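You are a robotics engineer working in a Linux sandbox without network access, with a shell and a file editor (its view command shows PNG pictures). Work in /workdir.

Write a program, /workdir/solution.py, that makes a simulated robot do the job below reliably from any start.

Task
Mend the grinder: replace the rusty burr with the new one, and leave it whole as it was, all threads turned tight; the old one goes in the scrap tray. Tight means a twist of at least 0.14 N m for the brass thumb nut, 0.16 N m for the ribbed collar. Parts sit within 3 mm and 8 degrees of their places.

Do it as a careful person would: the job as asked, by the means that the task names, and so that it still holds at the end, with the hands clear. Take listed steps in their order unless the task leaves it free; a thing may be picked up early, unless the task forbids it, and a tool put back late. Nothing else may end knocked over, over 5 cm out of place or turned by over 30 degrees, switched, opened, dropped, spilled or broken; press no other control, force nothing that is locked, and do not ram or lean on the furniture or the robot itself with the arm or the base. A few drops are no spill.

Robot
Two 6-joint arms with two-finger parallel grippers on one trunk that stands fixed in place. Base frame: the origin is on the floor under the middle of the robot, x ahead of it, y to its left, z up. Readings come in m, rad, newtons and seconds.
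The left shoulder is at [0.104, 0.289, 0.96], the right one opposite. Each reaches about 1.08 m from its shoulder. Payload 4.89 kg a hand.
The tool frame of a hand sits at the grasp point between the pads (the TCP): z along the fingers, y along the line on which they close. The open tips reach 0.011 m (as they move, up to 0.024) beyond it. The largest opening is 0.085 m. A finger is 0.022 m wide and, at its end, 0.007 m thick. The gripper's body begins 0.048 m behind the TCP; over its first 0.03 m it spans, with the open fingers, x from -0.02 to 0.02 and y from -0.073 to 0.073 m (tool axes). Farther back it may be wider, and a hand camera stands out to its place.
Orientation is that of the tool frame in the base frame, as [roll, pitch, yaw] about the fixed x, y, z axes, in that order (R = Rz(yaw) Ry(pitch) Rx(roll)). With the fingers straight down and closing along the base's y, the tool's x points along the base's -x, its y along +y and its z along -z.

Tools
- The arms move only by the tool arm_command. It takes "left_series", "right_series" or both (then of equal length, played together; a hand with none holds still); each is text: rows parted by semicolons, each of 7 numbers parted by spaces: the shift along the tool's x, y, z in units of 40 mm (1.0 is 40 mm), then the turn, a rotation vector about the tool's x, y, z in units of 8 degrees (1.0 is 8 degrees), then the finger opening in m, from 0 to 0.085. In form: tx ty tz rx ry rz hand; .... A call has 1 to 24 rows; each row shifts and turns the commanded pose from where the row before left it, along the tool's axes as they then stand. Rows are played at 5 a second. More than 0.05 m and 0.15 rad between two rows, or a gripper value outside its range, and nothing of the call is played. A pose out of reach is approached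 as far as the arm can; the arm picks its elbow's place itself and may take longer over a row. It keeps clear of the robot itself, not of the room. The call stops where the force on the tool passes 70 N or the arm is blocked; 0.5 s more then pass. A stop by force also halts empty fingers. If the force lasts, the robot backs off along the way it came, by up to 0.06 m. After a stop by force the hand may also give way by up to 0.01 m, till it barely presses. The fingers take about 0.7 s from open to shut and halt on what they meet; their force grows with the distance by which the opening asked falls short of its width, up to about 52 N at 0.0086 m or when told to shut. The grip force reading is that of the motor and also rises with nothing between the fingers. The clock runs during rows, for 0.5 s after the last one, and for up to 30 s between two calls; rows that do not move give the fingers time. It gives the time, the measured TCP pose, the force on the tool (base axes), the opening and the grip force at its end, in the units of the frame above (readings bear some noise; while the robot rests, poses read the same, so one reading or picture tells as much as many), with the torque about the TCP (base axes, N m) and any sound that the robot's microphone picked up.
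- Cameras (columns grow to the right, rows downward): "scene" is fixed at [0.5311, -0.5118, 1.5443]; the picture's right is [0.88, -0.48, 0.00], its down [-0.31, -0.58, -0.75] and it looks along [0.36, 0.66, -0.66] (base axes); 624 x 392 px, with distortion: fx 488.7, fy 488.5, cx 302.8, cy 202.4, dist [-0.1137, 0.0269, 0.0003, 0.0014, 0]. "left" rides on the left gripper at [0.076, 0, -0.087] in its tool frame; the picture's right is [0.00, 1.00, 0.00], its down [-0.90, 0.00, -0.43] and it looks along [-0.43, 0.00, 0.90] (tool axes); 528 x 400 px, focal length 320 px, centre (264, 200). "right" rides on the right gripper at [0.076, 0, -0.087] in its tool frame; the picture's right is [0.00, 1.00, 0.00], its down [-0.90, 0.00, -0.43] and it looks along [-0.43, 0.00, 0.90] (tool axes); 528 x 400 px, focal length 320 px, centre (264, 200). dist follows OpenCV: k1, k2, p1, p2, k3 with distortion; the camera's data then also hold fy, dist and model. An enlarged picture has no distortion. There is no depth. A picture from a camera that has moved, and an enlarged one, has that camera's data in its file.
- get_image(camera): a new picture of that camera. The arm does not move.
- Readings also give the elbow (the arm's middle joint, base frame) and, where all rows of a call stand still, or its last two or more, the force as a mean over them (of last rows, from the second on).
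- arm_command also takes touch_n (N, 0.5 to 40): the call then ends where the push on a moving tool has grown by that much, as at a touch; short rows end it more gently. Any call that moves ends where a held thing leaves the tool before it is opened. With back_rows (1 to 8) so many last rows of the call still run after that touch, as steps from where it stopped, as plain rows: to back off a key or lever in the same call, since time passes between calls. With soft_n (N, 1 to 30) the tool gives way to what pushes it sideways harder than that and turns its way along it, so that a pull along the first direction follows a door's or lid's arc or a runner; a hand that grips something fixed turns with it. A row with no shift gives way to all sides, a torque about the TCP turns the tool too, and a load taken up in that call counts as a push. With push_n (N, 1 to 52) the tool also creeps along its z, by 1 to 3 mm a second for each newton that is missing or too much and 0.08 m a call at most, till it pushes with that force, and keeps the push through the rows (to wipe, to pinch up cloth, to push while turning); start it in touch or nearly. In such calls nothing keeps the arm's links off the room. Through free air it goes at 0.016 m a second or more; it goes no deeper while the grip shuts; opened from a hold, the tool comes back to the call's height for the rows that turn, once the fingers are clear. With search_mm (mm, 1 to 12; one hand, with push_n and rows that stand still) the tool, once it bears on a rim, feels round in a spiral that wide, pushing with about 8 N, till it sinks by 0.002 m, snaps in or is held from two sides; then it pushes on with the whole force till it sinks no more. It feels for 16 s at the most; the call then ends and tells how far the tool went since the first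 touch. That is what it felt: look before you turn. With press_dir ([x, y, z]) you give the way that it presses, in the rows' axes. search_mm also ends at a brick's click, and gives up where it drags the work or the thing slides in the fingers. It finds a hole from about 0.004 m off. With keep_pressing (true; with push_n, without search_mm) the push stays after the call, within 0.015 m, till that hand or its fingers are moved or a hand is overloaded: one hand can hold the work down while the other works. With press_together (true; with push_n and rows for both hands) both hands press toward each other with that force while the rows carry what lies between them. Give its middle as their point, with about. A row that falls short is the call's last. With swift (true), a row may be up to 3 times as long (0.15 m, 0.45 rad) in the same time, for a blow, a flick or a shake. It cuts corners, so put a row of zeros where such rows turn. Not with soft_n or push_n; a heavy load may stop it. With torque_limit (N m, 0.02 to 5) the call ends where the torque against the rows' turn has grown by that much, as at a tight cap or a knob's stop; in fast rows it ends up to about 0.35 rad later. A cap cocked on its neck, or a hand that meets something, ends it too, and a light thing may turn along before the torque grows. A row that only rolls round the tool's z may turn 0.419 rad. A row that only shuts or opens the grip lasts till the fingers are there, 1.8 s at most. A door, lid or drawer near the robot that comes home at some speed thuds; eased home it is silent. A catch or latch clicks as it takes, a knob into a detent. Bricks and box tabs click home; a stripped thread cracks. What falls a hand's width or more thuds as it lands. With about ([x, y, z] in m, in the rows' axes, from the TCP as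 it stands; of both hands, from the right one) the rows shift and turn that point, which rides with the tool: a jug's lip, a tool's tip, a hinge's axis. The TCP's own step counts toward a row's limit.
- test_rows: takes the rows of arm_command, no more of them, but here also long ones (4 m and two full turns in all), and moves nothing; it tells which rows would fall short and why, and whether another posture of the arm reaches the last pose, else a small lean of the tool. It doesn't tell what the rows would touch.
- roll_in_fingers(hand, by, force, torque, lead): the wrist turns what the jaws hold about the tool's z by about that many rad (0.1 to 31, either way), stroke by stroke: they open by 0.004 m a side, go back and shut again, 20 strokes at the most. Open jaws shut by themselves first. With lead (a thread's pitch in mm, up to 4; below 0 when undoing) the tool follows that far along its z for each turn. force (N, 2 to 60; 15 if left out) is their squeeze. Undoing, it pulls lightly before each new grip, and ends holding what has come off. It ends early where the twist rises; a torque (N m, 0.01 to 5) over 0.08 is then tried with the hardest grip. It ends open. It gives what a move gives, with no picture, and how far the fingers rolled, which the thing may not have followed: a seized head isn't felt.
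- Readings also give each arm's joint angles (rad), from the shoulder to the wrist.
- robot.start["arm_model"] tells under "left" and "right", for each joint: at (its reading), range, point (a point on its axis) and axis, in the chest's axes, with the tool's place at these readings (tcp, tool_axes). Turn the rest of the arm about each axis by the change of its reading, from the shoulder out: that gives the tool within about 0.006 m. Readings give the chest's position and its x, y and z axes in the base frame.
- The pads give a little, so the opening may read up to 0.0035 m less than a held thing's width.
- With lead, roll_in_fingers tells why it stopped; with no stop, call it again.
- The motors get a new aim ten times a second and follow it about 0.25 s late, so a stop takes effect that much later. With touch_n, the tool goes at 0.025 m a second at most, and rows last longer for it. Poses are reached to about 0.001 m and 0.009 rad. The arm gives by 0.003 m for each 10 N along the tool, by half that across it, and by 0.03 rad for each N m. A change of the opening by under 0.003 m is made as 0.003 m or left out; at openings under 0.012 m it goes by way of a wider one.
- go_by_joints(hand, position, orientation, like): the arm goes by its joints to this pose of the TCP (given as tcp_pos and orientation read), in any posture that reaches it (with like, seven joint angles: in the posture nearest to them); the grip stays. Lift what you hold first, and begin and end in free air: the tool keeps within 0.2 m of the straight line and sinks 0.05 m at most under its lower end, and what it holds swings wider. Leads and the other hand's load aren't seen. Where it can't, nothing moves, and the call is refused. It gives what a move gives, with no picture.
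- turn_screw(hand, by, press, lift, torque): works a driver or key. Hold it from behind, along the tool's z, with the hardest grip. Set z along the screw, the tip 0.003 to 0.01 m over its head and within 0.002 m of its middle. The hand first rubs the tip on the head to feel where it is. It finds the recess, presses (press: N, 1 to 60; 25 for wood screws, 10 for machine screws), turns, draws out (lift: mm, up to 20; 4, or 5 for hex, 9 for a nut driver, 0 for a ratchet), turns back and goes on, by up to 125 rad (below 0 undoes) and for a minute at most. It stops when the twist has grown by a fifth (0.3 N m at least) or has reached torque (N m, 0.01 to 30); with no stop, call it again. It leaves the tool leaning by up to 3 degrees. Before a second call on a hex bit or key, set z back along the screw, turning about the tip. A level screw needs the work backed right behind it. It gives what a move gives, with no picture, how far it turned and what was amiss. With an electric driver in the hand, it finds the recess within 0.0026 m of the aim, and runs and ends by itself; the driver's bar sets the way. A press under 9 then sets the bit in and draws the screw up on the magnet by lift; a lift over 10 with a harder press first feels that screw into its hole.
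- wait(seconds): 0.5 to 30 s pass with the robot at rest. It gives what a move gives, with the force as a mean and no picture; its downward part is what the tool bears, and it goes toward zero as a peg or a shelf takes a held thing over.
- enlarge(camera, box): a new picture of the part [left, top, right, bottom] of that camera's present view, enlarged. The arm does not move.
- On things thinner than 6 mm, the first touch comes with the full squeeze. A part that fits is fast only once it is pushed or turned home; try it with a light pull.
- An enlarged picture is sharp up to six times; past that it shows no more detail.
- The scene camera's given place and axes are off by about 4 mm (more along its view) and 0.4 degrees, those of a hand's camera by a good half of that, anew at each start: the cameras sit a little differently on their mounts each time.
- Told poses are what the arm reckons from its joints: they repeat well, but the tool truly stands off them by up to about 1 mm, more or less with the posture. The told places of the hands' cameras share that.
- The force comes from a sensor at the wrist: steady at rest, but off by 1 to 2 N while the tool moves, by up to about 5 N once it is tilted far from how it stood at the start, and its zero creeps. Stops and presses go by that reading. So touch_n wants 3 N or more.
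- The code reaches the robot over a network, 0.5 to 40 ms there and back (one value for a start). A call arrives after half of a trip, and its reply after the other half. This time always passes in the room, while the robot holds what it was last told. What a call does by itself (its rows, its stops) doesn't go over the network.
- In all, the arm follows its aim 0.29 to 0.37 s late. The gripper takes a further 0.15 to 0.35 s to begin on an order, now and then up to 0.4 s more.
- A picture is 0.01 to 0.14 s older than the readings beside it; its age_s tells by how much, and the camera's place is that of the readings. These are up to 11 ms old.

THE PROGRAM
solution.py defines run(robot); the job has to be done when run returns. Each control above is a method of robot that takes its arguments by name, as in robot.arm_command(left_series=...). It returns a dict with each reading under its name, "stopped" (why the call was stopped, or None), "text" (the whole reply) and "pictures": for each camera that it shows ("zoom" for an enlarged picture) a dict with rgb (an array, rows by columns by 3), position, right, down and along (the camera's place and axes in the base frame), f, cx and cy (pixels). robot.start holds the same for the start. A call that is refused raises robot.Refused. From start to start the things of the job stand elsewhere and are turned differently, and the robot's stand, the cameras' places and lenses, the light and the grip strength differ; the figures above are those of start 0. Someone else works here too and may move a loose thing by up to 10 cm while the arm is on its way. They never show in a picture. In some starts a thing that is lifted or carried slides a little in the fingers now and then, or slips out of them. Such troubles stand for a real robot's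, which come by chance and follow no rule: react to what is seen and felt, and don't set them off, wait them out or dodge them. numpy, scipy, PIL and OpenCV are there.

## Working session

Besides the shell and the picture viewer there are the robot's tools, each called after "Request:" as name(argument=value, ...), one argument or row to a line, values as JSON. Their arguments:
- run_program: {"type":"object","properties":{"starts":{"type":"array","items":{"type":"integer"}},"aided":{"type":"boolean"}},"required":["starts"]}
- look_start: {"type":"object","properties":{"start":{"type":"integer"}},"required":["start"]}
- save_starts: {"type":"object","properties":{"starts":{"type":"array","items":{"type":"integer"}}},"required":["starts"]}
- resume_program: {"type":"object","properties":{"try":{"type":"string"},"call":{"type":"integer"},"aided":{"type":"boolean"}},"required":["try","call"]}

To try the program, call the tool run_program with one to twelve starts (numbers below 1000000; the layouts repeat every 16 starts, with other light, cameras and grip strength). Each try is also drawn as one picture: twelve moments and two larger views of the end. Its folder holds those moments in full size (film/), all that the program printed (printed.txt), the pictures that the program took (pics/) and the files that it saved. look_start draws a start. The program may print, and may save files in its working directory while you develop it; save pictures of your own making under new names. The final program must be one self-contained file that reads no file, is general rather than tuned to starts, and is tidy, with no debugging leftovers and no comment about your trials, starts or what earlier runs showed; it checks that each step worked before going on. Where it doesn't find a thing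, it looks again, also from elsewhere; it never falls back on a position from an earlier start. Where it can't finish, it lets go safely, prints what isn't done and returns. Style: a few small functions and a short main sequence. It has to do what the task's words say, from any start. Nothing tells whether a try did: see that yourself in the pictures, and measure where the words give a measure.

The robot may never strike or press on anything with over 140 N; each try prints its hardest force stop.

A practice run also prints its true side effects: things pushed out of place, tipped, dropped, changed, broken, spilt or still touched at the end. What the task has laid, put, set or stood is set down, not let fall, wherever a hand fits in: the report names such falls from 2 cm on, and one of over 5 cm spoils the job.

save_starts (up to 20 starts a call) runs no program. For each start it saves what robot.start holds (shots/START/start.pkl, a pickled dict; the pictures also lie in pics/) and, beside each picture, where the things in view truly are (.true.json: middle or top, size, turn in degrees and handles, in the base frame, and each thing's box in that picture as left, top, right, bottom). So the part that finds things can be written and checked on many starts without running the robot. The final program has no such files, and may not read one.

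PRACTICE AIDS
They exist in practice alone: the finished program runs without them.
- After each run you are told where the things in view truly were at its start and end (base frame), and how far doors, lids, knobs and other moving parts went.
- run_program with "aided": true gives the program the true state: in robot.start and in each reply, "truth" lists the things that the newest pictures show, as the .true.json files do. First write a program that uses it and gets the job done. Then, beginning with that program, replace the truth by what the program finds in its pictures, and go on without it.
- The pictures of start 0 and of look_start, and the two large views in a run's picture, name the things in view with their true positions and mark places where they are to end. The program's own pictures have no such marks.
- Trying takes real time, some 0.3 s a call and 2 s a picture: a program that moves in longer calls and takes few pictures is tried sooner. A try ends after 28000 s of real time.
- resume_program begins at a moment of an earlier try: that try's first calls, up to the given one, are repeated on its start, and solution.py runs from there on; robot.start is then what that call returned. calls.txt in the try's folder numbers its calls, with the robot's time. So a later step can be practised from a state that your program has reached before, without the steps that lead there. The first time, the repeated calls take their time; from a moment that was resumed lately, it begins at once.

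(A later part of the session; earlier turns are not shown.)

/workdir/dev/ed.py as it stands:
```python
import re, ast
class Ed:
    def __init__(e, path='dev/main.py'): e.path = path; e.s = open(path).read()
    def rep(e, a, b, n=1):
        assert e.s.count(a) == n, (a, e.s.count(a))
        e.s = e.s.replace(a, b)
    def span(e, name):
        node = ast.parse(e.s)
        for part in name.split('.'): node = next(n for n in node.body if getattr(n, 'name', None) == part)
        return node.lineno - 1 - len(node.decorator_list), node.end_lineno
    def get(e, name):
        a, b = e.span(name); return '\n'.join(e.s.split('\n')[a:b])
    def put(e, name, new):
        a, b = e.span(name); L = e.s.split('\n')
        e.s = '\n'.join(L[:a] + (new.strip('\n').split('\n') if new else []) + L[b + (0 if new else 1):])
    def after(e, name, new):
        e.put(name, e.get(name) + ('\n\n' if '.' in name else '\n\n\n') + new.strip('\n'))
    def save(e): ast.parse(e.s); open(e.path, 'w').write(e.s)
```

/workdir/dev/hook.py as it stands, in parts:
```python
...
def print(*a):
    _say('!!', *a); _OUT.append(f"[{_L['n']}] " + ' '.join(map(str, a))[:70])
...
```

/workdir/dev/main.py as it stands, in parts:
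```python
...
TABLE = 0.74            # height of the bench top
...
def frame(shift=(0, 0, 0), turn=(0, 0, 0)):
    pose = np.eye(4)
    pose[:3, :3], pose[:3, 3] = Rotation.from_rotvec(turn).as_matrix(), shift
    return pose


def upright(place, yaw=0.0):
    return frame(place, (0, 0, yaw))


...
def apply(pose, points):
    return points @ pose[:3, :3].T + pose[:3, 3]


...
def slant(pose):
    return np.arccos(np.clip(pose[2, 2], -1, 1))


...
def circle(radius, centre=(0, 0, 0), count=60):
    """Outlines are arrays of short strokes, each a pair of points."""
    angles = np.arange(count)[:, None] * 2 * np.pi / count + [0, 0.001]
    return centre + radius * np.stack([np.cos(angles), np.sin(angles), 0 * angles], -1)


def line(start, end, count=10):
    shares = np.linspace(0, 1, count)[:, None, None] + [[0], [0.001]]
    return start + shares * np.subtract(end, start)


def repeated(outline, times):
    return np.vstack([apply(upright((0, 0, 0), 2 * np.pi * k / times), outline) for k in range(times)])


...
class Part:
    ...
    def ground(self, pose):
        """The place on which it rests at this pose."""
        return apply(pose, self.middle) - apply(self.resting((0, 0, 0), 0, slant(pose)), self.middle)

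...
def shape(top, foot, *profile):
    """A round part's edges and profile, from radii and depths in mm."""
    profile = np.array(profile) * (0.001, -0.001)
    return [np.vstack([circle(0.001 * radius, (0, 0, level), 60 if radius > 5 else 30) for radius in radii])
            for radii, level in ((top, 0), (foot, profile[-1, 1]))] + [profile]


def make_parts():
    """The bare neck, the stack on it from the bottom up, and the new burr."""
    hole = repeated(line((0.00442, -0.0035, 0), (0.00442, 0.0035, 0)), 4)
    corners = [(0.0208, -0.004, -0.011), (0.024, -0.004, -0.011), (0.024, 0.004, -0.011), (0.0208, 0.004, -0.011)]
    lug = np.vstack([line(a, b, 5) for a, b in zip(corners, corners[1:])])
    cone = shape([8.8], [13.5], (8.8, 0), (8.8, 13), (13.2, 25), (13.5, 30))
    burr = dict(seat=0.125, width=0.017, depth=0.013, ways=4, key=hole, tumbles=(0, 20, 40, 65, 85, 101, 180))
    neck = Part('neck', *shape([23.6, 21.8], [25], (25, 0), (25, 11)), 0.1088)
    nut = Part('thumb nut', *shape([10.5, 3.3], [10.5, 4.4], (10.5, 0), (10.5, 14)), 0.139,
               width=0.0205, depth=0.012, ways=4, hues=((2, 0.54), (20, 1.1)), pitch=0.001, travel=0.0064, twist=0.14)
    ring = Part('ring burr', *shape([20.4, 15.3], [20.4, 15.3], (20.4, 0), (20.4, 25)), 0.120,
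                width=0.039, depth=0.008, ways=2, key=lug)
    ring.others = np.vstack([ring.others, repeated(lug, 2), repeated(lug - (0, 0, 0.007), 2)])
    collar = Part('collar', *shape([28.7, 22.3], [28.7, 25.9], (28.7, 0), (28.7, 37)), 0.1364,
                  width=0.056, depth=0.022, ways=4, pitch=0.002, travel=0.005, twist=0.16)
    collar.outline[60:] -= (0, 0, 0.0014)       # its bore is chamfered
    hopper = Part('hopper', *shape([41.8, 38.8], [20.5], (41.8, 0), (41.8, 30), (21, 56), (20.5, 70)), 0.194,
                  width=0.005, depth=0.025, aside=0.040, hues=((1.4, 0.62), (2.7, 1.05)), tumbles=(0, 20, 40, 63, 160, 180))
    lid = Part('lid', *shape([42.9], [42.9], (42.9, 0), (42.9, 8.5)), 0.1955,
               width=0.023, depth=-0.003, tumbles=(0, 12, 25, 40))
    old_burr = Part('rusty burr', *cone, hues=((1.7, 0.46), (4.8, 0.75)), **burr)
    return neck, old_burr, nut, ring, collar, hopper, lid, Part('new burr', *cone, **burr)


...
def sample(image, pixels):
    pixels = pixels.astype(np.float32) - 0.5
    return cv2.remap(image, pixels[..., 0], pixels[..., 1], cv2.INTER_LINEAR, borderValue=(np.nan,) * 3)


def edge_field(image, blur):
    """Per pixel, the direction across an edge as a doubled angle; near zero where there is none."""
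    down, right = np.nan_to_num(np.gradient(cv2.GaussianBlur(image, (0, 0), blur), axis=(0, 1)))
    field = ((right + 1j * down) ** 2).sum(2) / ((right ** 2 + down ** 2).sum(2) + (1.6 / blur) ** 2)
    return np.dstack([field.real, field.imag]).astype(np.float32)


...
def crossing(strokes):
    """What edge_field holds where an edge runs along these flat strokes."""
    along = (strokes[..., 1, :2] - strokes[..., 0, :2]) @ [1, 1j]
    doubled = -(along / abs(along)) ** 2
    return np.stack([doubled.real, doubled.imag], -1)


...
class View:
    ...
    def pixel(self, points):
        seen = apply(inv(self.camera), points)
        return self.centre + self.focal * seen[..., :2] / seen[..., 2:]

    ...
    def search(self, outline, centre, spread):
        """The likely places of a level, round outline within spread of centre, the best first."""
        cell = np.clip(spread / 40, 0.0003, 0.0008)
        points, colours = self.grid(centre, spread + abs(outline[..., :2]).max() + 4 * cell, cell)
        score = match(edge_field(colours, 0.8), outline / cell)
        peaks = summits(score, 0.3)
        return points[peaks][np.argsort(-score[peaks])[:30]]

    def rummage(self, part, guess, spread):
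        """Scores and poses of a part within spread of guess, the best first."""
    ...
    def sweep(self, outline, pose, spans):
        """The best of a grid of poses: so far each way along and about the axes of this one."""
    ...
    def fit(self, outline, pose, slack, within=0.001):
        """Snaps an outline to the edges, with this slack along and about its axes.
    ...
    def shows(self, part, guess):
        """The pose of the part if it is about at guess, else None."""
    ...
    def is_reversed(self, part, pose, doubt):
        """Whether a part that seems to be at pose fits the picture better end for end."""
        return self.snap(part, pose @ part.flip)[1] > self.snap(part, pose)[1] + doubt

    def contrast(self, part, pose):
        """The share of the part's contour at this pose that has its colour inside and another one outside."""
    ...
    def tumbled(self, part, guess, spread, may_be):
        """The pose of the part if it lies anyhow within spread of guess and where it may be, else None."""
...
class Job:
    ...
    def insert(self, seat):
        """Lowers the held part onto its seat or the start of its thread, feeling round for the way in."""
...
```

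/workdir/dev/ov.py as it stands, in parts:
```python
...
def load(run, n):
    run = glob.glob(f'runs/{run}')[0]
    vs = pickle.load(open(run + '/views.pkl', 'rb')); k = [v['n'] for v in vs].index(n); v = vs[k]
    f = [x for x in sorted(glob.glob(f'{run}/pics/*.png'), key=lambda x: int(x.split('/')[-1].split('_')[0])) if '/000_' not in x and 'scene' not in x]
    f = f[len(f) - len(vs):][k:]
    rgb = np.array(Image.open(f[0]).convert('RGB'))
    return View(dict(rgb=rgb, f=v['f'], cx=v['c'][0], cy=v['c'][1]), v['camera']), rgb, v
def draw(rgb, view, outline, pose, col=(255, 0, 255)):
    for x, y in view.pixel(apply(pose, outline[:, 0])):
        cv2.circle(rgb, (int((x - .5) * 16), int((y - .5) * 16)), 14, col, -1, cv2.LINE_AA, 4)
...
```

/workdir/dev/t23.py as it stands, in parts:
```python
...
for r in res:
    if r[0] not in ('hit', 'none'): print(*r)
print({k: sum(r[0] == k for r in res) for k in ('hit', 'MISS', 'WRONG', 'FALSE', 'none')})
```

Request:
resume_program(
  try="runs/043_start3",
  call=596,
  aided=true,
)

```text
start 3: the program ran to its end; ended at 1152 s after 1 calls; force stops 0; side effects: none; picture: runs/044_start3/film.png
truly, at the start (base frame, m): coffee grinder middle [0.646, 0.035, 0.808], turned -115.0 degrees; new burr middle [0.785, 0.119, 0.755], turned 25.0 degrees; bean hopper middle [0.651, 0.032, 0.899], turned -115.0 degrees; hopper lid middle [0.651, 0.032, 0.941], turned -115.0 degrees; ribbed collar middle [0.651, 0.032, 0.857], turned -115.0 degrees; scrap top [0.79, -0.15, 0.744], turned -90.0 degrees
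truly, at the end (base frame, m): 
truly, parts that move: spares box lid flap turns from 90 (shut) to 0 (open) degrees: 0 at the start, 0 to 0 on the way, 0 at the end; spares box left lid wing turns from 90 (shut) to 0 (open) degrees: 0 at the start, 0 to 0 on the way, 0 at the end; spares box lid turns from 90 (shut) to 0 (open) degrees: 0 at the start, 0 to 0 on the way, 0 at the end; spares box right lid wing turns from 90 (shut) to 0 (open) degrees: 0 at the start, 0 to 0 on the way, 0 at the end
time: 1151.9
left_tcp_pos: [0.7401, 0.1644, 0.7902]
left_orientation: [-3.138, -0.639, 1.171]
left_contact_force: [2.4, 1.1, -0.2]
left_wrist_torque: [-0.09, 0.3, 0.18]
left_opening: 0.0343
left_finger_force: 0.1
left_joint angles: [0.374, 0.866, 0.0, 1.405, 2.286, 2.21, -1.602]
left_elbow: [0.359, 0.2949, 1.2349]
right_tcp_pos: [0.3198, -0.6722, 1.12]
right_orientation: [3.14, 0.0, 3.142]
right_contact_force: [-0.1, 0.3, 0.0]
right_wrist_torque: [-0.05, -0.01, 0.0]
right_opening: 0.0853
right_finger_force: 0.0
right_joint angles: [-1.15, -0.375, 0.0, 1.929, 1.553, 1.571, -1.15]
right_elbow: [0.0032, -0.2747, 1.3562]
left joints allow a turn about the tool's z of: [1.396, -4.538]
chest position: [0.0002, -0.0, 0.9601]
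chest axes: [[1.0, 0.0, -0.0001], [0.0, 1.0, 0.0], [0.0001, 0.0, 1.0]]
stopped in row 7 (left hand): the force on the tool changed by as much as was asked; the commanded po
```

View /workdir/runs/044_start3/z.png

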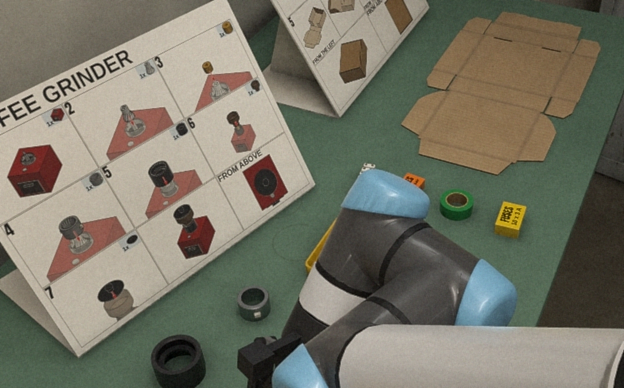

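```bash
cd /workdir; cat > dev/e53.py <<'E'
import sys; sys.path.insert(0, 'dev')
from ed import Ed
e = Ed()
e.put('Part.silhouette', '''
    def silhouette(self, eye):
        """The edges that show from a point in the part's frame, evenly thinned out."""
        x, y, z = eye
        strokes, toward, grazings = [self.outline, self.others], upright((0, 0, 0), np.arctan2(y, x)), []
        for (r0, z0), (r1, z1) in zip(self.profile, self.profile[1:]):
            grazings.append((r0 - (z - z0) * (r1 - r0) / (z0 - z1)) / max(np.hypot(x, y), 1e-6))
            corner, side = circle(r0, (0, 0, z0)), line((r0, 0, z0), (r1, 0, z1), int(18 * (z0 - z1) / self.radius) + 2)
            strokes.append(apply(toward, corner[np.sum(corner[:, 0, :1] / r0 > grazings[-2:], axis=1) == 1]))
            for turn in np.arccos(grazings[-1]) * np.array([1, -1]) if abs(grazings[-1]) < 1 else ():
                strokes.append(apply(toward @ upright((0, 0, 0), turn), side))
        strokes = np.vstack(strokes)
        rays = strokes[:, :1] + np.linspace(0.003, 2 * self.size, 16)[:, None] * eye / norm(eye)
        solid = np.interp(-rays[..., 2], -self.profile[:, 1], self.profile[:, 0], left=0, right=0)
        strokes = strokes[np.all(norm(rays[..., :2], axis=2) > solid - 0.0005, axis=1)]
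        cells = np.round(strokes[:, 0] @ np.linalg.svd([eye])[2][1:].T * 15 / self.size)
        return strokes[np.unique(cells, axis=0, return_index=True)[1]]
''')
e.rep("shape([41.8, 38.8], [20.5], ", "shape([41.8, 38.8], [20.5, 16.6], ")
e.put('View.snap', '''
    def snap(self, part, pose):
        """As fit, for the whole of a part that lies anyhow."""
        for stage, within in enumerate(np.maximum(part.size / np.array([8, 16, 64]), 0.001)):
            if stage == 1 and part.ways == 2:       # its lugs may point anywhere
                pose = self.sweep(part.others[120:], pose, (0, 0, 0, 0, 0, np.pi / 2))
            outline = part.silhouette(apply(inv(pose), self.camera[:3, 3]))
            pose, share = self.fit(outline, pose, (0.005, 0.005, 0.005, 0.1, 0.1, 0.05), within)
        return pose, share
''')
e.save()
E
python3 dev/e53.py; cat > dev/t28.py <<'E'
import sys, time; sys.path.insert(0, 'dev')
from main import *
from ov import load, draw
from PIL import Image
parts = {p.name: p for p in make_parts()}; ims = []
for run, n in (('043_start5', 131), ('043_start5', 133), ('043_start5', 201), ('043_start7', 171), ('043_start7', 173), ('043_start7', 168), ('043_start3', 294), ('043_start3', 308), ('043_start3', 170)):
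    view, rgb, v = load(run, n); rgb = rgb.copy(); t0 = time.time()
    if 'tumbled' in v:
        name, guess, spread, pose = v['tumbled']; p = parts[name]
        pose = view.tumbled(p, guess, spread, lambda q: q[:3, 2] @ guess[:3, 2] > 0.75 or spread > 0.05); found = pose is not None
        pose = view.snap(p, guess if pose is None else pose)[0]
    else:
        name, guess, pose, share, found = v['shows'][-1]; p = parts[name]; pose = view.shows(p, guess) if found else pose
        pose = view.snap(p, pose)[0]
    print(run, n, name, found, 'slant %.0f share %.2f flipped %.2f contrast %.2f' % (np.degrees(slant(pose)), view.snap(p, pose)[1], view.snap(p, pose @ p.flip)[1], view.contrast(p, pose)), '%.1fs' % (time.time() - t0))
    draw(rgb, view, p.silhouette(apply(inv(pose), view.camera[:3, 3])), pose)
    ims.append(cv2.resize(np.uint8(255 * (rgb / 255) ** 0.7), (462, 350), interpolation=cv2.INTER_AREA))
Image.fromarray(np.vstack([np.hstack(ims[k:k + 3]) for k in range(0, 9, 3)])).save('dev/o.png')
E
python3 dev/t28.py
```

```text
043_start5 131 hopper False slant 178 share 0.39 flipped 0.17 contrast 1.00 0.6s
043_start5 133 hopper False slant 178 share 0.36 flipped 0.18 contrast 0.92 0.6s
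043_start5 201 hopper False slant 179 share 0.36 flipped 0.16 contrast 1.00 0.6s
043_start7 171 ring burr False slant 99 share 0.64 flipped 0.56 contrast 1.00 0.8s
043_start7 173 ring burr False slant 103 share 0.67 flipped 0.58 contrast 1.00 0.9s
043_start7 168 ring burr False slant 2 share 0.25 flipped 0.24 contrast 0.00 1.7s
043_start3 294 ring burr True slant 2 share 0.49 flipped 0.42 contrast 0.88 0.2s
043_start3 308 ring burr True slant 1 share 0.55 flipped 0.50 contrast 0.96 0.2s
043_start3 170 hopper False slant 11 share 0.45 flipped 0.26 contrast 1.00 0.0s
```

View /workdir/dev/o.png

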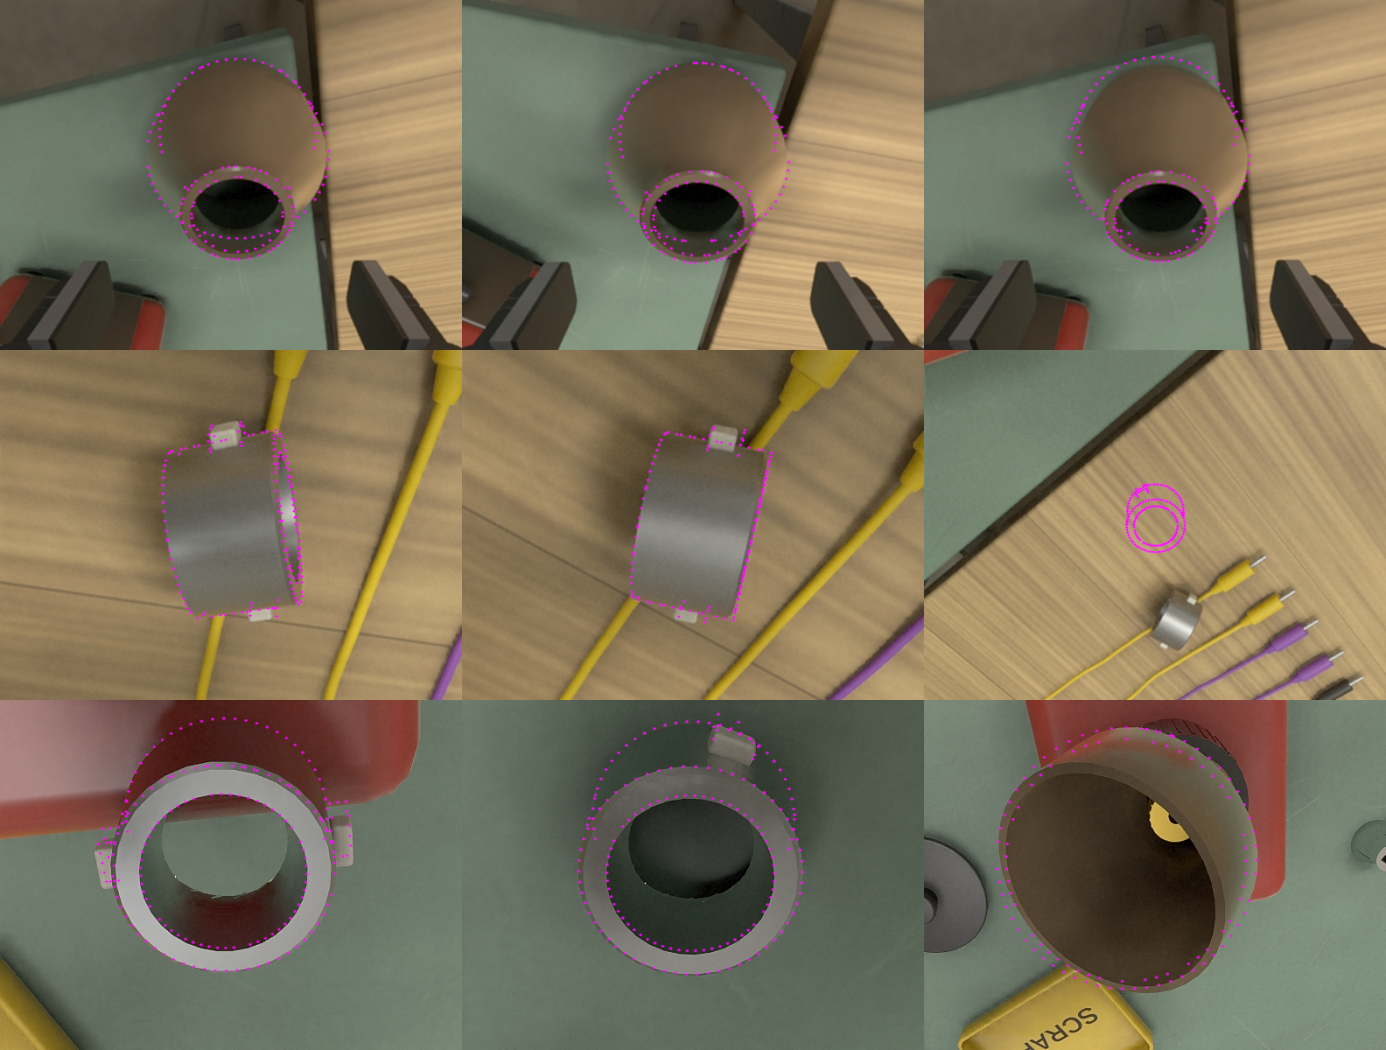

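```bash
cd /workdir; python3 - <<'E'
import sys, pickle; sys.path.insert(0, 'dev')
from main import *
from ov import load, draw
from PIL import Image
ims = []
vs = pickle.load(open('runs/042_start50/views.pkl', 'rb'))
ups = [v['n'] for v in vs if v.get('shows') and v['shows'][-1][0] == 'ring burr' and v['shows'][-1][2][2, 3] < 0.8]
for run, n in (('043_start3', 308), ('042_start50', ups[0]), ('043_start5', 131), ('043_start7', 171)):
    view, rgb, v = load(run, n)
    ims.append(cv2.resize(np.uint8(255 * (rgb / rgb.max()) ** 0.6), (660, 500), interpolation=cv2.INTER_CUBIC))
Image.fromarray(np.vstack([np.hstack(ims[k:k + 2]) for k in (0, 2)])).save('dev/o.png')
# hopper foot circles and rim, fitted one by one with the true place
view, rgb, v = load('043_start5', 131)
for n in (131, 133, 201, 203):
    view, rgb, v = load('043_start5', n)
    out = []
    for r0 in (0.0205, 0.0166):
        best = max(((view.fit(circle(r), upright(p), (0.003, 0.003, 0, 0, 0, 0)), r) for r in r0 + np.arange(-8, 9) * 0.00025 for p in view.search(circle(r), np.array([0.675, 0.283, 0.81]), 0.01)[:1]), key=lambda f: f[0][1])
        out.append((round(best[1] * 1e3, 2), round(best[0][1], 2), (best[0][0][:3, 3] * 1e3).round(1)))
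    print(n, out)
E
```

```text
131 [(np.float64(21.5), np.float64(0.93), array([674.6, 284.1, 810. ])), (np.float64(17.6), np.float64(1.0), array([675.5, 283.9, 810. ]))]
133 [(np.float64(21.5), np.float64(0.78), array([674.5, 283.6, 810. ])), (np.float64(17.6), np.float64(1.0), array([675.4, 283.8, 810. ]))]
201 [(np.float64(21.5), np.float64(0.97), array([674.6, 284.1, 810. ])), (np.float64(17.6), np.float64(1.0), array([675.5, 284. , 810. ]))]
203 [(np.float64(21.5), np.float64(0.8), array([674.2, 283.6, 810. ])), (np.float64(17.6), np.float64(1.0), array([675.2, 283.8, 810. ]))]
```

View /workdir/dev/o.png

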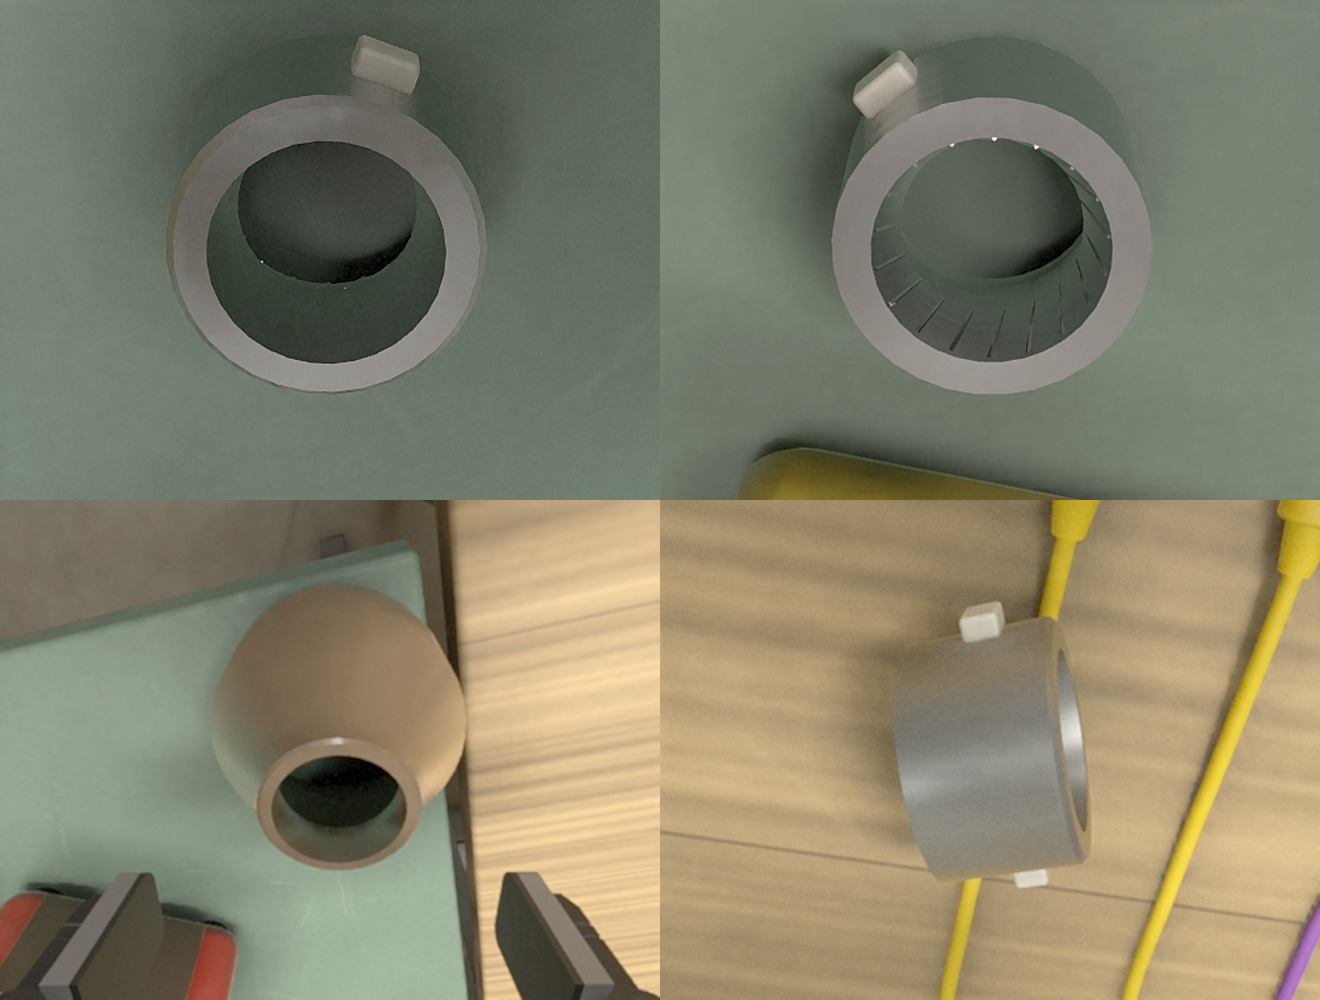

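```bash
cd /workdir; cat > dev/e54.py <<'E'
import sys; sys.path.insert(0, 'dev')
from ed import Ed
e = Ed()
e.rep("shape([41.8, 38.8], [20.5, 16.6], (41.8, 0), (41.8, 30), (21, 56), (20.5, 70))", "shape([41.8, 38.8], [21.5, 17.6], (41.8, 0), (41.8, 30), (21.5, 56), (21.5, 70))")
e.rep("shape([20.4, 15.3], [20.4, 15.3], (20.4, 0), (20.4, 25))", "shape([20.4, 15.3], [19.5, 15.3], (20.4, 0), (20.4, 24), (19.5, 25))")
e.rep("""        rays = strokes[:, :1] + np.linspace(0.003, 2 * self.size, 16)[:, None] * eye / norm(eye)
""", """        rays = strokes[:, :1] + (eye - strokes[:, :1]) * np.linspace(0.003, 2 * self.size, 16)[:, None] / norm(eye)
""")
e.save()
E
python3 dev/e54.py; python3 - <<'E'
import sys, pickle, glob; sys.path.insert(0, 'dev')
from main import *
from ov import load, draw
p = make_parts()[3]
# sweep of lug geometry over views: top depth, bottom depth, outer radius, half width
def lugs(d, r, w):
    c = [(0.0208, -w, -d), (r, -w, -d), (r, w, -d), (0.0208, w, -d)]
    return repeated(np.vstack([line(a, b, 5) for a, b in zip(c, c[1:])]), 2)
def score(view, pose, o):
    eye = apply(inv(pose), view.camera[:3, 3])
    rays = o[:, :1] + (eye - o[:, :1]) * np.linspace(0.003, 0.05, 16)[:, None] / norm(eye)
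    o = o[np.all((norm(rays[..., :2], axis=2) > 0.02) | (rays[..., 2] > 0) | (rays[..., 2] < -0.025), axis=1)]
    s = view.pixel(apply(pose, o)); f = edge_field(view.rgb, 0.8)
    return np.nan_to_num(sample(f, s[None, :, 0])[0] * crossing(s)).sum(1).mean()
for run, n in (('043_start7', 171), ('043_start7', 173)):
    view, rgb, v = load(run, n); pose = view.snap(p, view.snap(p, v['tumbled'][1])[0])[0]
    res = []
    for d in np.arange(4, 23, 0.5):
        res.append((d, max(score(view, pose @ upright((0, 0, 0), a), lugs(d / 1e3, r, 0.004)) for a in np.arange(-4, 5) * 0.04 for r in (0.0235, 0.024, 0.0245))))
    print(n, np.degrees(slant(pose)).round(), ' '.join('%.1f:%.2f' % r for r in res if r[1] > 0.15))
E
```

```text
171 100.0 4.0:0.31 4.5:0.25 5.0:0.18 10.5:0.29 11.0:0.41 11.5:0.29 17.0:0.53 17.5:0.62 18.0:0.40 22.5:0.17
173 100.0 10.5:0.50 11.0:0.57 11.5:0.39 17.0:0.60 17.5:0.64 20.5:0.18 21.0:0.25 21.5:0.30 22.0:0.33 22.5:0.29
```

```bash
cd /workdir; sed -i 's/repeated(lug - (0, 0, 0.007), 2)/repeated(lug - (0, 0, 0.0064), 2)/' dev/main.py; python3 dev/t28.py; cat > dev/t29.py <<'E'
"""upright vs flipped share for standing parts"""
import sys, glob, pickle; sys.path.insert(0, 'dev')
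from main import *
from ov import load
np.set_printoptions(precision=2, suppress=True, linewidth=200)
parts = {p.name: p for p in make_parts()}; res = {}
for run in sorted(glob.glob('runs/042_*')):
    for v in pickle.load(open(run + '/views.pkl', 'rb')):
        if not v.get('shows') or not v['shows'][-1][4] or v['by'] != 'inspect': continue
        name, guess, pose, share, ok = v['shows'][-1]; part = parts[name]
        if pose[2, 3] > TABLE + part.height + 0.01: continue
        view, rgb, _ = load(run[5:], v['n']); pose = view.shows(part, guess)
        res.setdefault(name, []).append(view.snap(part, pose)[1] - view.snap(part, pose @ part.flip)[1])
for k, r in res.items(): print(k, np.sort(r)[:10])
E
python3 dev/t29.py
```

```text
043_start5 131 hopper True slant 179 share 0.64 flipped 0.21 contrast 1.00 0.8s
043_start5 133 hopper True slant 180 share 0.65 flipped 0.20 contrast 0.92 1.0s
043_start5 201 hopper True slant 179 share 0.72 flipped 0.21 contrast 1.00 1.2s
043_start7 171 ring burr False slant 100 share 0.67 flipped 0.60 contrast 1.00 1.0s
043_start7 173 ring burr False slant 99 share 0.72 flipped 0.70 contrast 1.00 0.8s
043_start7 168 ring burr False slant 3 share 0.23 flipped 0.25 contrast 0.00 1.8s
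043_start3 294 ring burr True slant 6 share 0.41 flipped 0.85 contrast 0.96 0.2s
043_start3 308 ring burr True slant 2 share 0.54 flipped 0.81 contrast 0.96 0.2s
043_start3 170 hopper False slant 11 share 0.45 flipped 0.23 contrast 1.00 0.0s
new burr [0.31 0.39 0.44 0.46 0.47 0.47 0.48 0.48 0.48 0.48]
lid [-0.05 -0.04 -0.01 -0.01 -0.01 -0.01 -0.    0.    0.01  0.02]
hopper [0.23 0.24 0.28 0.29 0.3  0.3  0.31 0.32 0.35 0.36]
collar [0.12 0.14 0.15 0.18 0.19 0.19 0.19 0.2  0.21 0.22]
ring burr [0.23 0.24 0.24 0.24 0.24 0.24 0.25 0.26 0.28 0.28]
thumb nut [0.14 0.14 0.17 0.17 0.17 0.17 0.17 0.17 0.18 0.18]
rusty burr [0.3  0.36 0.37 0.39 0.39 0.41 0.42 0.45 0.46 0.46]
```

```bash
cd /workdir; python3 - <<'E'
import sys, time; sys.path.insert(0, 'dev')
from main import *
from ov import load, draw
np.set_printoptions(precision=1, suppress=True)
p = make_parts()[3]
for run, n in (('043_start7', 171), ('043_start7', 168)):
    view, rgb, v = load(run, n); name, guess, spread, _ = v['tumbled']
    found = view.rummage(p, guess, spread); print(n, len(found))
    for k, (s, q) in enumerate(found):
        if norm(apply(q, p.middle)[:2] - (0.844, 0.56)) < 0.008:
            r, share = view.snap(p, q); print('  ', k, '%.2f' % s, 'tilt %.0f axis %.0f' % (np.degrees(slant(q)), np.degrees(np.arctan2(q[1, 2], q[0, 2]))), '-> %.0f %.0f share %.2f c %.2f' % (np.degrees(slant(r)), np.degrees(np.arctan2(r[1, 2], r[0, 2])), share, view.contrast(p, r)), 'again %.2f' % view.snap(p, r)[1], 'flip %.2f' % view.snap(p, r @ p.flip)[1], p.ground(r) * 1e3)
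E
```

```text
171 97
   0 2.02 tilt 180 axis -152 -> 179 48 share 0.34 c 1.00 again 0.36 flip 0.30 [845.5 555.2 744.9]
   1 2.02 tilt 180 axis 28 -> 180 57 share 0.27 c 0.96 again 0.29 flip 0.27 [845.5 555.2 745.2]
   2 1.91 tilt 0 axis 0 -> 1 -178 share 0.32 c 0.96 again 0.32 flip 0.28 [844.8 554.9 743.9]
   3 1.91 tilt 0 axis 0 -> 1 -177 share 0.33 c 0.96 again 0.30 flip 0.28 [844.8 554.9 743.9]
   4 1.77 tilt 20 axis 28 -> 17 23 share 0.31 c 0.92 again 0.34 flip 0.31 [846.1 554.8 740.1]
   5 1.73 tilt 90 axis 120 -> 93 120 share 0.30 c 0.92 again 0.35 flip 0.40 [843.1 554.6 742.3]
   6 1.73 tilt 90 axis -60 -> 85 -60 share 0.25 c 1.00 again 0.41 flip 0.49 [843.1 554.3 742.3]
   7 1.70 tilt 160 axis 20 -> 157 1 share 0.32 c 0.92 again 0.29 flip 0.39 [842.6 552.3 742.3]
   8 1.66 tilt 40 axis -152 -> 40 -154 share 0.37 c 0.88 again 0.36 flip 0.29 [843.7 555.  742. ]
   9 1.62 tilt 160 axis 131 -> 162 116 share 0.32 c 0.88 again 0.26 flip 0.32 [844.6 559.9 738.3]
   10 1.61 tilt 90 axis 20 -> 92 21 share 0.39 c 0.79 again 0.35 flip 0.39 [854.3 557.6 732.6]
   13 1.59 tilt 20 axis -49 -> 19 -78 share 0.35 c 0.75 again 0.34 flip 0.29 [842.6 558.9 741.4]
   14 1.58 tilt 90 axis -160 -> 89 -160 share 0.32 c 0.79 again 0.30 flip 0.39 [852.4 556.4 737.9]
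   16 1.35 tilt 40 axis -160 -> 35 -156 share 0.31 c 0.79 again 0.35 flip 0.34 [846.9 559.8 739.5]
168 468
   2 2.10 tilt 40 axis -48 -> 42 -47 share 0.25 c 0.92 again 0.24 flip 0.26 [840.  565.8 741.4]
   4 2.06 tilt 160 axis -94 -> 160 -96 share 0.24 c 0.92 again 0.19 flip 0.22 [839.8 548.6 751.1]
   5 2.03 tilt 20 axis 128 -> 21 131 share 0.24 c 0.92 again 0.24 flip 0.25 [838.4 547.  752.9]
   6 2.03 tilt 180 axis -86 -> 174 -134 share 0.22 c 0.92 again 0.22 flip 0.24 [842.  555.6 746.9]
   7 2.03 tilt 180 axis 94 -> 174 -133 share 0.22 c 0.92 again 0.23 flip 0.24 [841.5 554.9 748.1]
   8 2.02 tilt 160 axis 52 -> 157 41 share 0.25 c 0.88 again 0.24 flip 0.25 [848.  563.6 741.2]
   9 2.01 tilt 90 axis 128 -> 88 125 share 0.23 c 1.00 again 0.23 flip 0.23 [840.  553.  740.8]
   11 1.98 tilt 160 axis 52 -> 155 48 share 0.24 c 0.83 again 0.21 flip 0.25 [838.9 551.9 751.1]
   12 1.96 tilt 90 axis -63 -> 90 -67 share 0.29 c 1.00 again 0.31 flip 0.33 [841.6 554.6 741.1]
   13 1.92 tilt 40 axis -170 -> 37 -167 share 0.21 c 0.88 again 0.19 flip 0.18 [841.1 551.7 743.1]
   14 1.91 tilt 20 axis -128 -> 20 -145 share 0.23 c 0.00 again 0.25 flip 0.24 [849.5 564.8 738.7]
   16 1.89 tilt 160 axis 128 -> 163 127 share 0.28 c 0.83 again 0.27 flip 0.31 [846.6 569.  736.2]
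   17 1.89 tilt 20 axis 52 -> 19 45 share 0.25 c 0.88 again 0.22 flip 0.21 [844.1 558.  738.9]
   18 1.87 tilt 0 axis 0 -> 1 88 share 0.21 c 0.92 again 0.24 flip 0.25 [849.7 566.4 730.1]
   19 1.87 tilt 0 axis 0 -> 1 131 share 0.20 c 0.92 again 0.22 flip 0.26 [849.4 565.9 731.3]
   23 1.76 tilt 20 axis -52 -> 22 -48 share 0.20 c 0.75 again 0.24 flip 0.26 [843.7 564.8 742.3]
   58 1.54 tilt 90 axis -6 -> 89 -4 share 0.26 c 0.88 again 0.25 flip 0.25 [834.4 557.9 756.3]
```

```bash
cd /workdir; cat > dev/e55.py <<'E'
import sys; sys.path.insert(0, 'dev')
from ed import Ed
e = Ed()
e.put('View.tumbled', '''
    def tumbled(self, part, guess, spread, may_be):
        """The pose of the part if it lies anyhow within spread of guess and where it may be, else None."""
        def fitted(starts):
            fits = [(score, *self.snap(part, pose)) for score, pose in starts]
            fits = [(score, pose, share, self.contrast(part, pose)) for score, pose, share in fits if may_be(pose)]
            return sorted(fits, key=lambda fit: -fit[0] * fit[2] * fit[3])

        fits = fitted(itertools.islice((start for start in self.rummage(part, guess, spread) if may_be(start[1])), 30))
        nudges = [frame(part.middle, turn) @ frame(-part.middle) for turn in 0.15 * circle(1, count=4)[:, 0]]
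        fits += fitted((score, start @ nudge) for score, pose, *_ in fits[:3] for start in (pose, guess) for nudge in nudges) if 0 else []
        fits += fitted((score, pose @ nudge) for score, pose, *_ in fits[:3] for nudge in nudges) if POLISH else []
        fits += fitted([(fits[0][0], guess)]) if fits and spread < 0.05 else []
        least = 0.5 if spread > 0.05 else 0.57
        fits = [(score * share, pose) for score, pose, share, contrast in fits if share > max(least, 0.9 - contrast / 2)]
        if not fits:
            return None
        _, pose = max(fits, key=lambda fit: fit[0])
        if abs(slant(pose @ part.flip) - np.radians(part.tumbles)).min() < 0.2 and self.is_reversed(part, pose, 0.1):
            pose = pose @ part.flip
        ray, above = pose[:3, 3] - self.camera[:3, 3], part.ground(pose)[2] - TABLE
        return frame(-ray * above / ray[2]) @ pose if above < 0.015 else pose
''')
e.rep("        fits += fitted((score, start @ nudge) for score, pose, *_ in fits[:3] for start in (pose, guess) for nudge in nudges) if 0 else []\n", "")
e.rep("WIDE_OPEN = 0.085\n", "WIDE_OPEN = 0.085\nPOLISH = __import__('os').environ.get('POLISH')\n")
e.save()
E
python3 dev/e55.py; sed -i "s/    if r\[0\] not in ('hit', 'none'): print(\*r)/    if r[0] not in ('hit', 'none') and (r[1], r[3]) != ('039_start7', 'hopper'): print(*r)/" dev/t23.py; (python3 dev/t23.py old '039_*' '040_*' '043_start[012457]' > /tmp/a.txt 2>&1; POLISH=1 python3 dev/t23.py old '039_*' '040_*' '043_start[012457]' > /tmp/b.txt 2>&1) ; diff /tmp/a.txt /tmp/b.txt | cut -c1-130; echo; cut -c1-130 /tmp/a.txt
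```

```text
1,3c1,2
< FALSE 039_start1 217 new burr 0.1 101 ('32 share 0.56 c 1.00', array([ 795.8, -143.2,  759.9]))
< FALSE 039_start1 270 new burr 0.1 101 ('34 share 0.54 c 1.00', array([ 794.9, -144.7,  760. ]))
< WRONG 039_start1 315 new burr 0.1 101 ('80 share 0.49 c 0.75', array([827. , 116.3, 755.8]))
---
> FALSE 039_start1 217 new burr 0.1 101 ('32 share 0.54 c 1.00', array([ 795.7, -143.3,  759.9]))
> FALSE 039_start1 270 new burr 0.1 101 ('34 share 0.57 c 1.00', array([ 794.9, -144.8,  760. ]))
7,12c6,9
< FALSE 039_start1 450 new burr 0.1 101 ('47 share 0.51 c 0.83', array([ 946.7, -144.3,  760.1]))
< FALSE 039_start1 453 new burr 0.015 101 ('175 share 0.48 c 0.88', array([ 793.7, -143.4,  755.8]))
< FALSE 039_start1 465 new burr 0.015 101 ('178 share 0.46 c 0.75', array([ 793.6, -142.6,  755.3]))
< MISS 039_start2 246 thumb nut 0.1 90 False
< MISS 039_start5 98 collar 0.1 0 False
< WRONG 040_start5 262 rusty burr 0.1 180 ('49 share 0.47 c 1.00', array([815.8,  35.2, 760. ]))
---
> FALSE 039_start1 450 new burr 0.1 101 ('175 share 0.53 c 0.92', array([ 799.3, -139.2,  755.7]))
> FALSE 039_start1 453 new burr 0.015 101 ('174 share 0.62 c 1.00', array([ 794.4, -143.1,  755.9]))
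> FALSE 039_start1 465 new burr 0.015 101 ('179 share 0.61 c 0.79', array([ 793.3, -142.3,  755.1]))
> WRONG 040_start5 262 rusty burr 0.1 180 ('49 share 0.49 c 1.00', array([815.6,  34.9, 760. ]))
14c11
< FALSE 040_start5 338 rusty burr 0.1 180 ('98 share 0.50 c 0.83', array([ 864.8, -230. ,  751.8]))
---
> FALSE 040_start5 338 rusty burr 0.1 180 ('96 share 0.51 c 0.88', array([ 864.3, -230.4,  752.1]))
19d15
< MISS 040_start6 304 new burr 0.1 101 False
21d16
< MISS 040_start8 81 hopper 0.015 63 False
22a18
> FALSE 043_start0 184 rusty burr 0.1 101 ('81 share 0.44 c 0.83', array([1111.8,   67.4,  755.7]))
31,32d26
< MISS 043_start4 346 hopper 0.1 63 False
< MISS 043_start5 85 hopper 0.1 180 False
40d33
< MISS 043_start7 211 ring burr 0.1 100 False
45,46c38
< MISS 043_start7 591 ring burr 0.015 100 False
< {'hit': 81, 'MISS': 47, 'WRONG': 2, 'FALSE': 10, 'none': 62}
---
> {'hit': 94, 'MISS': 36, 'WRONG': 1, 'FALSE': 11, 'none': 60}

FALSE 039_start1 217 new burr 0.1 101 ('32 share 0.56 c 1.00', array([ 795.8, -143.2,  759.9]))
FALSE 039_start1 270 new burr 0.1 101 ('34 share 0.54 c 1.00', array([ 794.9, -144.7,  760. ]))
WRONG 039_start1 315 new burr 0.1 101 ('80 share 0.49 c 0.75', array([827. , 116.3, 755.8]))
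MISS 039_start1 361 new burr 0.1 101 False
MISS 039_start1 402 new burr 0.015 101 False
MISS 039_start1 444 new burr 0.1 101 False
FALSE 039_start1 450 new burr 0.1 101 ('47 share 0.51 c 0.83', array([ 946.7, -144.3,  760.1]))
FALSE 039_start1 453 new burr 0.015 101 ('175 share 0.48 c 0.88', array([ 793.7, -143.4,  755.8]))
FALSE 039_start1 465 new burr 0.015 101 ('178 share 0.46 c 0.75', array([ 793.6, -142.6,  755.3]))
MISS 039_start2 246 thumb nut 0.1 90 False
MISS 039_start5 98 collar 0.1 0 False
WRONG 040_start5 262 rusty burr 0.1 180 ('49 share 0.47 c 1.00', array([815.8,  35.2, 760. ]))
FALSE 040_start5 296 rusty burr 0.1 180 ('100 share 0.49 c 0.88', array([1063.6,    0.4,  751.4]))
FALSE 040_start5 338 rusty burr 0.1 180 ('98 share 0.50 c 0.83', array([ 864.8, -230. ,  751.8]))
FALSE 040_start5 342 rusty burr 0.015 180 ('72 share 0.56 c 0.96', array([ 869.8, -264.2,  757.5]))
FALSE 040_start5 406 rusty burr 0.1 180 ('64 share 0.45 c 0.83', array([ 864.3, -262. ,  758.7]))
MISS 040_start6 267 new burr 0.1 101 False
MISS 040_start6 273 new burr 0.1 101 False
MISS 040_start6 304 new burr 0.1 101 False
MISS 040_start8 78 hopper 0.1 63 False
MISS 040_start8 81 hopper 0.015 63 False
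MISS 043_start0 182 rusty burr 0.1 101 False
MISS 043_start0 211 rusty burr 0.1 101 False
MISS 043_start0 217 rusty burr 0.1 101 False
MISS 043_start0 248 rusty burr 0.1 101 False
MISS 043_start0 254 rusty burr 0.1 101 False
MISS 043_start0 285 rusty burr 0.1 101 False
MISS 043_start0 291 rusty burr 0.1 101 False
FALSE 043_start0 305 rusty burr 0.1 101 ('59 share 0.47 c 0.00', array([1074.4,  -52.6,  759.3]))
MISS 043_start2 314 hopper 0.1 63 False
MISS 043_start4 346 hopper 0.1 63 False
MISS 043_start5 85 hopper 0.1 180 False
MISS 043_start5 120 hopper 0.1 180 False
MISS 043_start5 196 hopper 0.1 180 False
MISS 043_start5 245 hopper 0.1 180 False
MISS 043_start5 280 hopper 0.1 180 False
MISS 043_start5 350 hopper 0.1 180 False
MISS 043_start7 131 ring burr 0.1 100 False
MISS 043_start7 168 ring burr 0.1 100 False
MISS 043_start7 211 ring burr 0.1 100 False
MISS 043_start7 251 ring burr 0.015 100 False
MISS 043_start7 253 ring burr 0.015 100 False
MISS 043_start7 295 ring burr 0.1 100 False
MISS 043_start7 423 ring burr 0.015 100 False
MISS 043_start7 591 ring burr 0.015 100 False
{'hit': 81, 'MISS': 47, 'WRONG': 2, 'FALSE': 10, 'none': 62}
```

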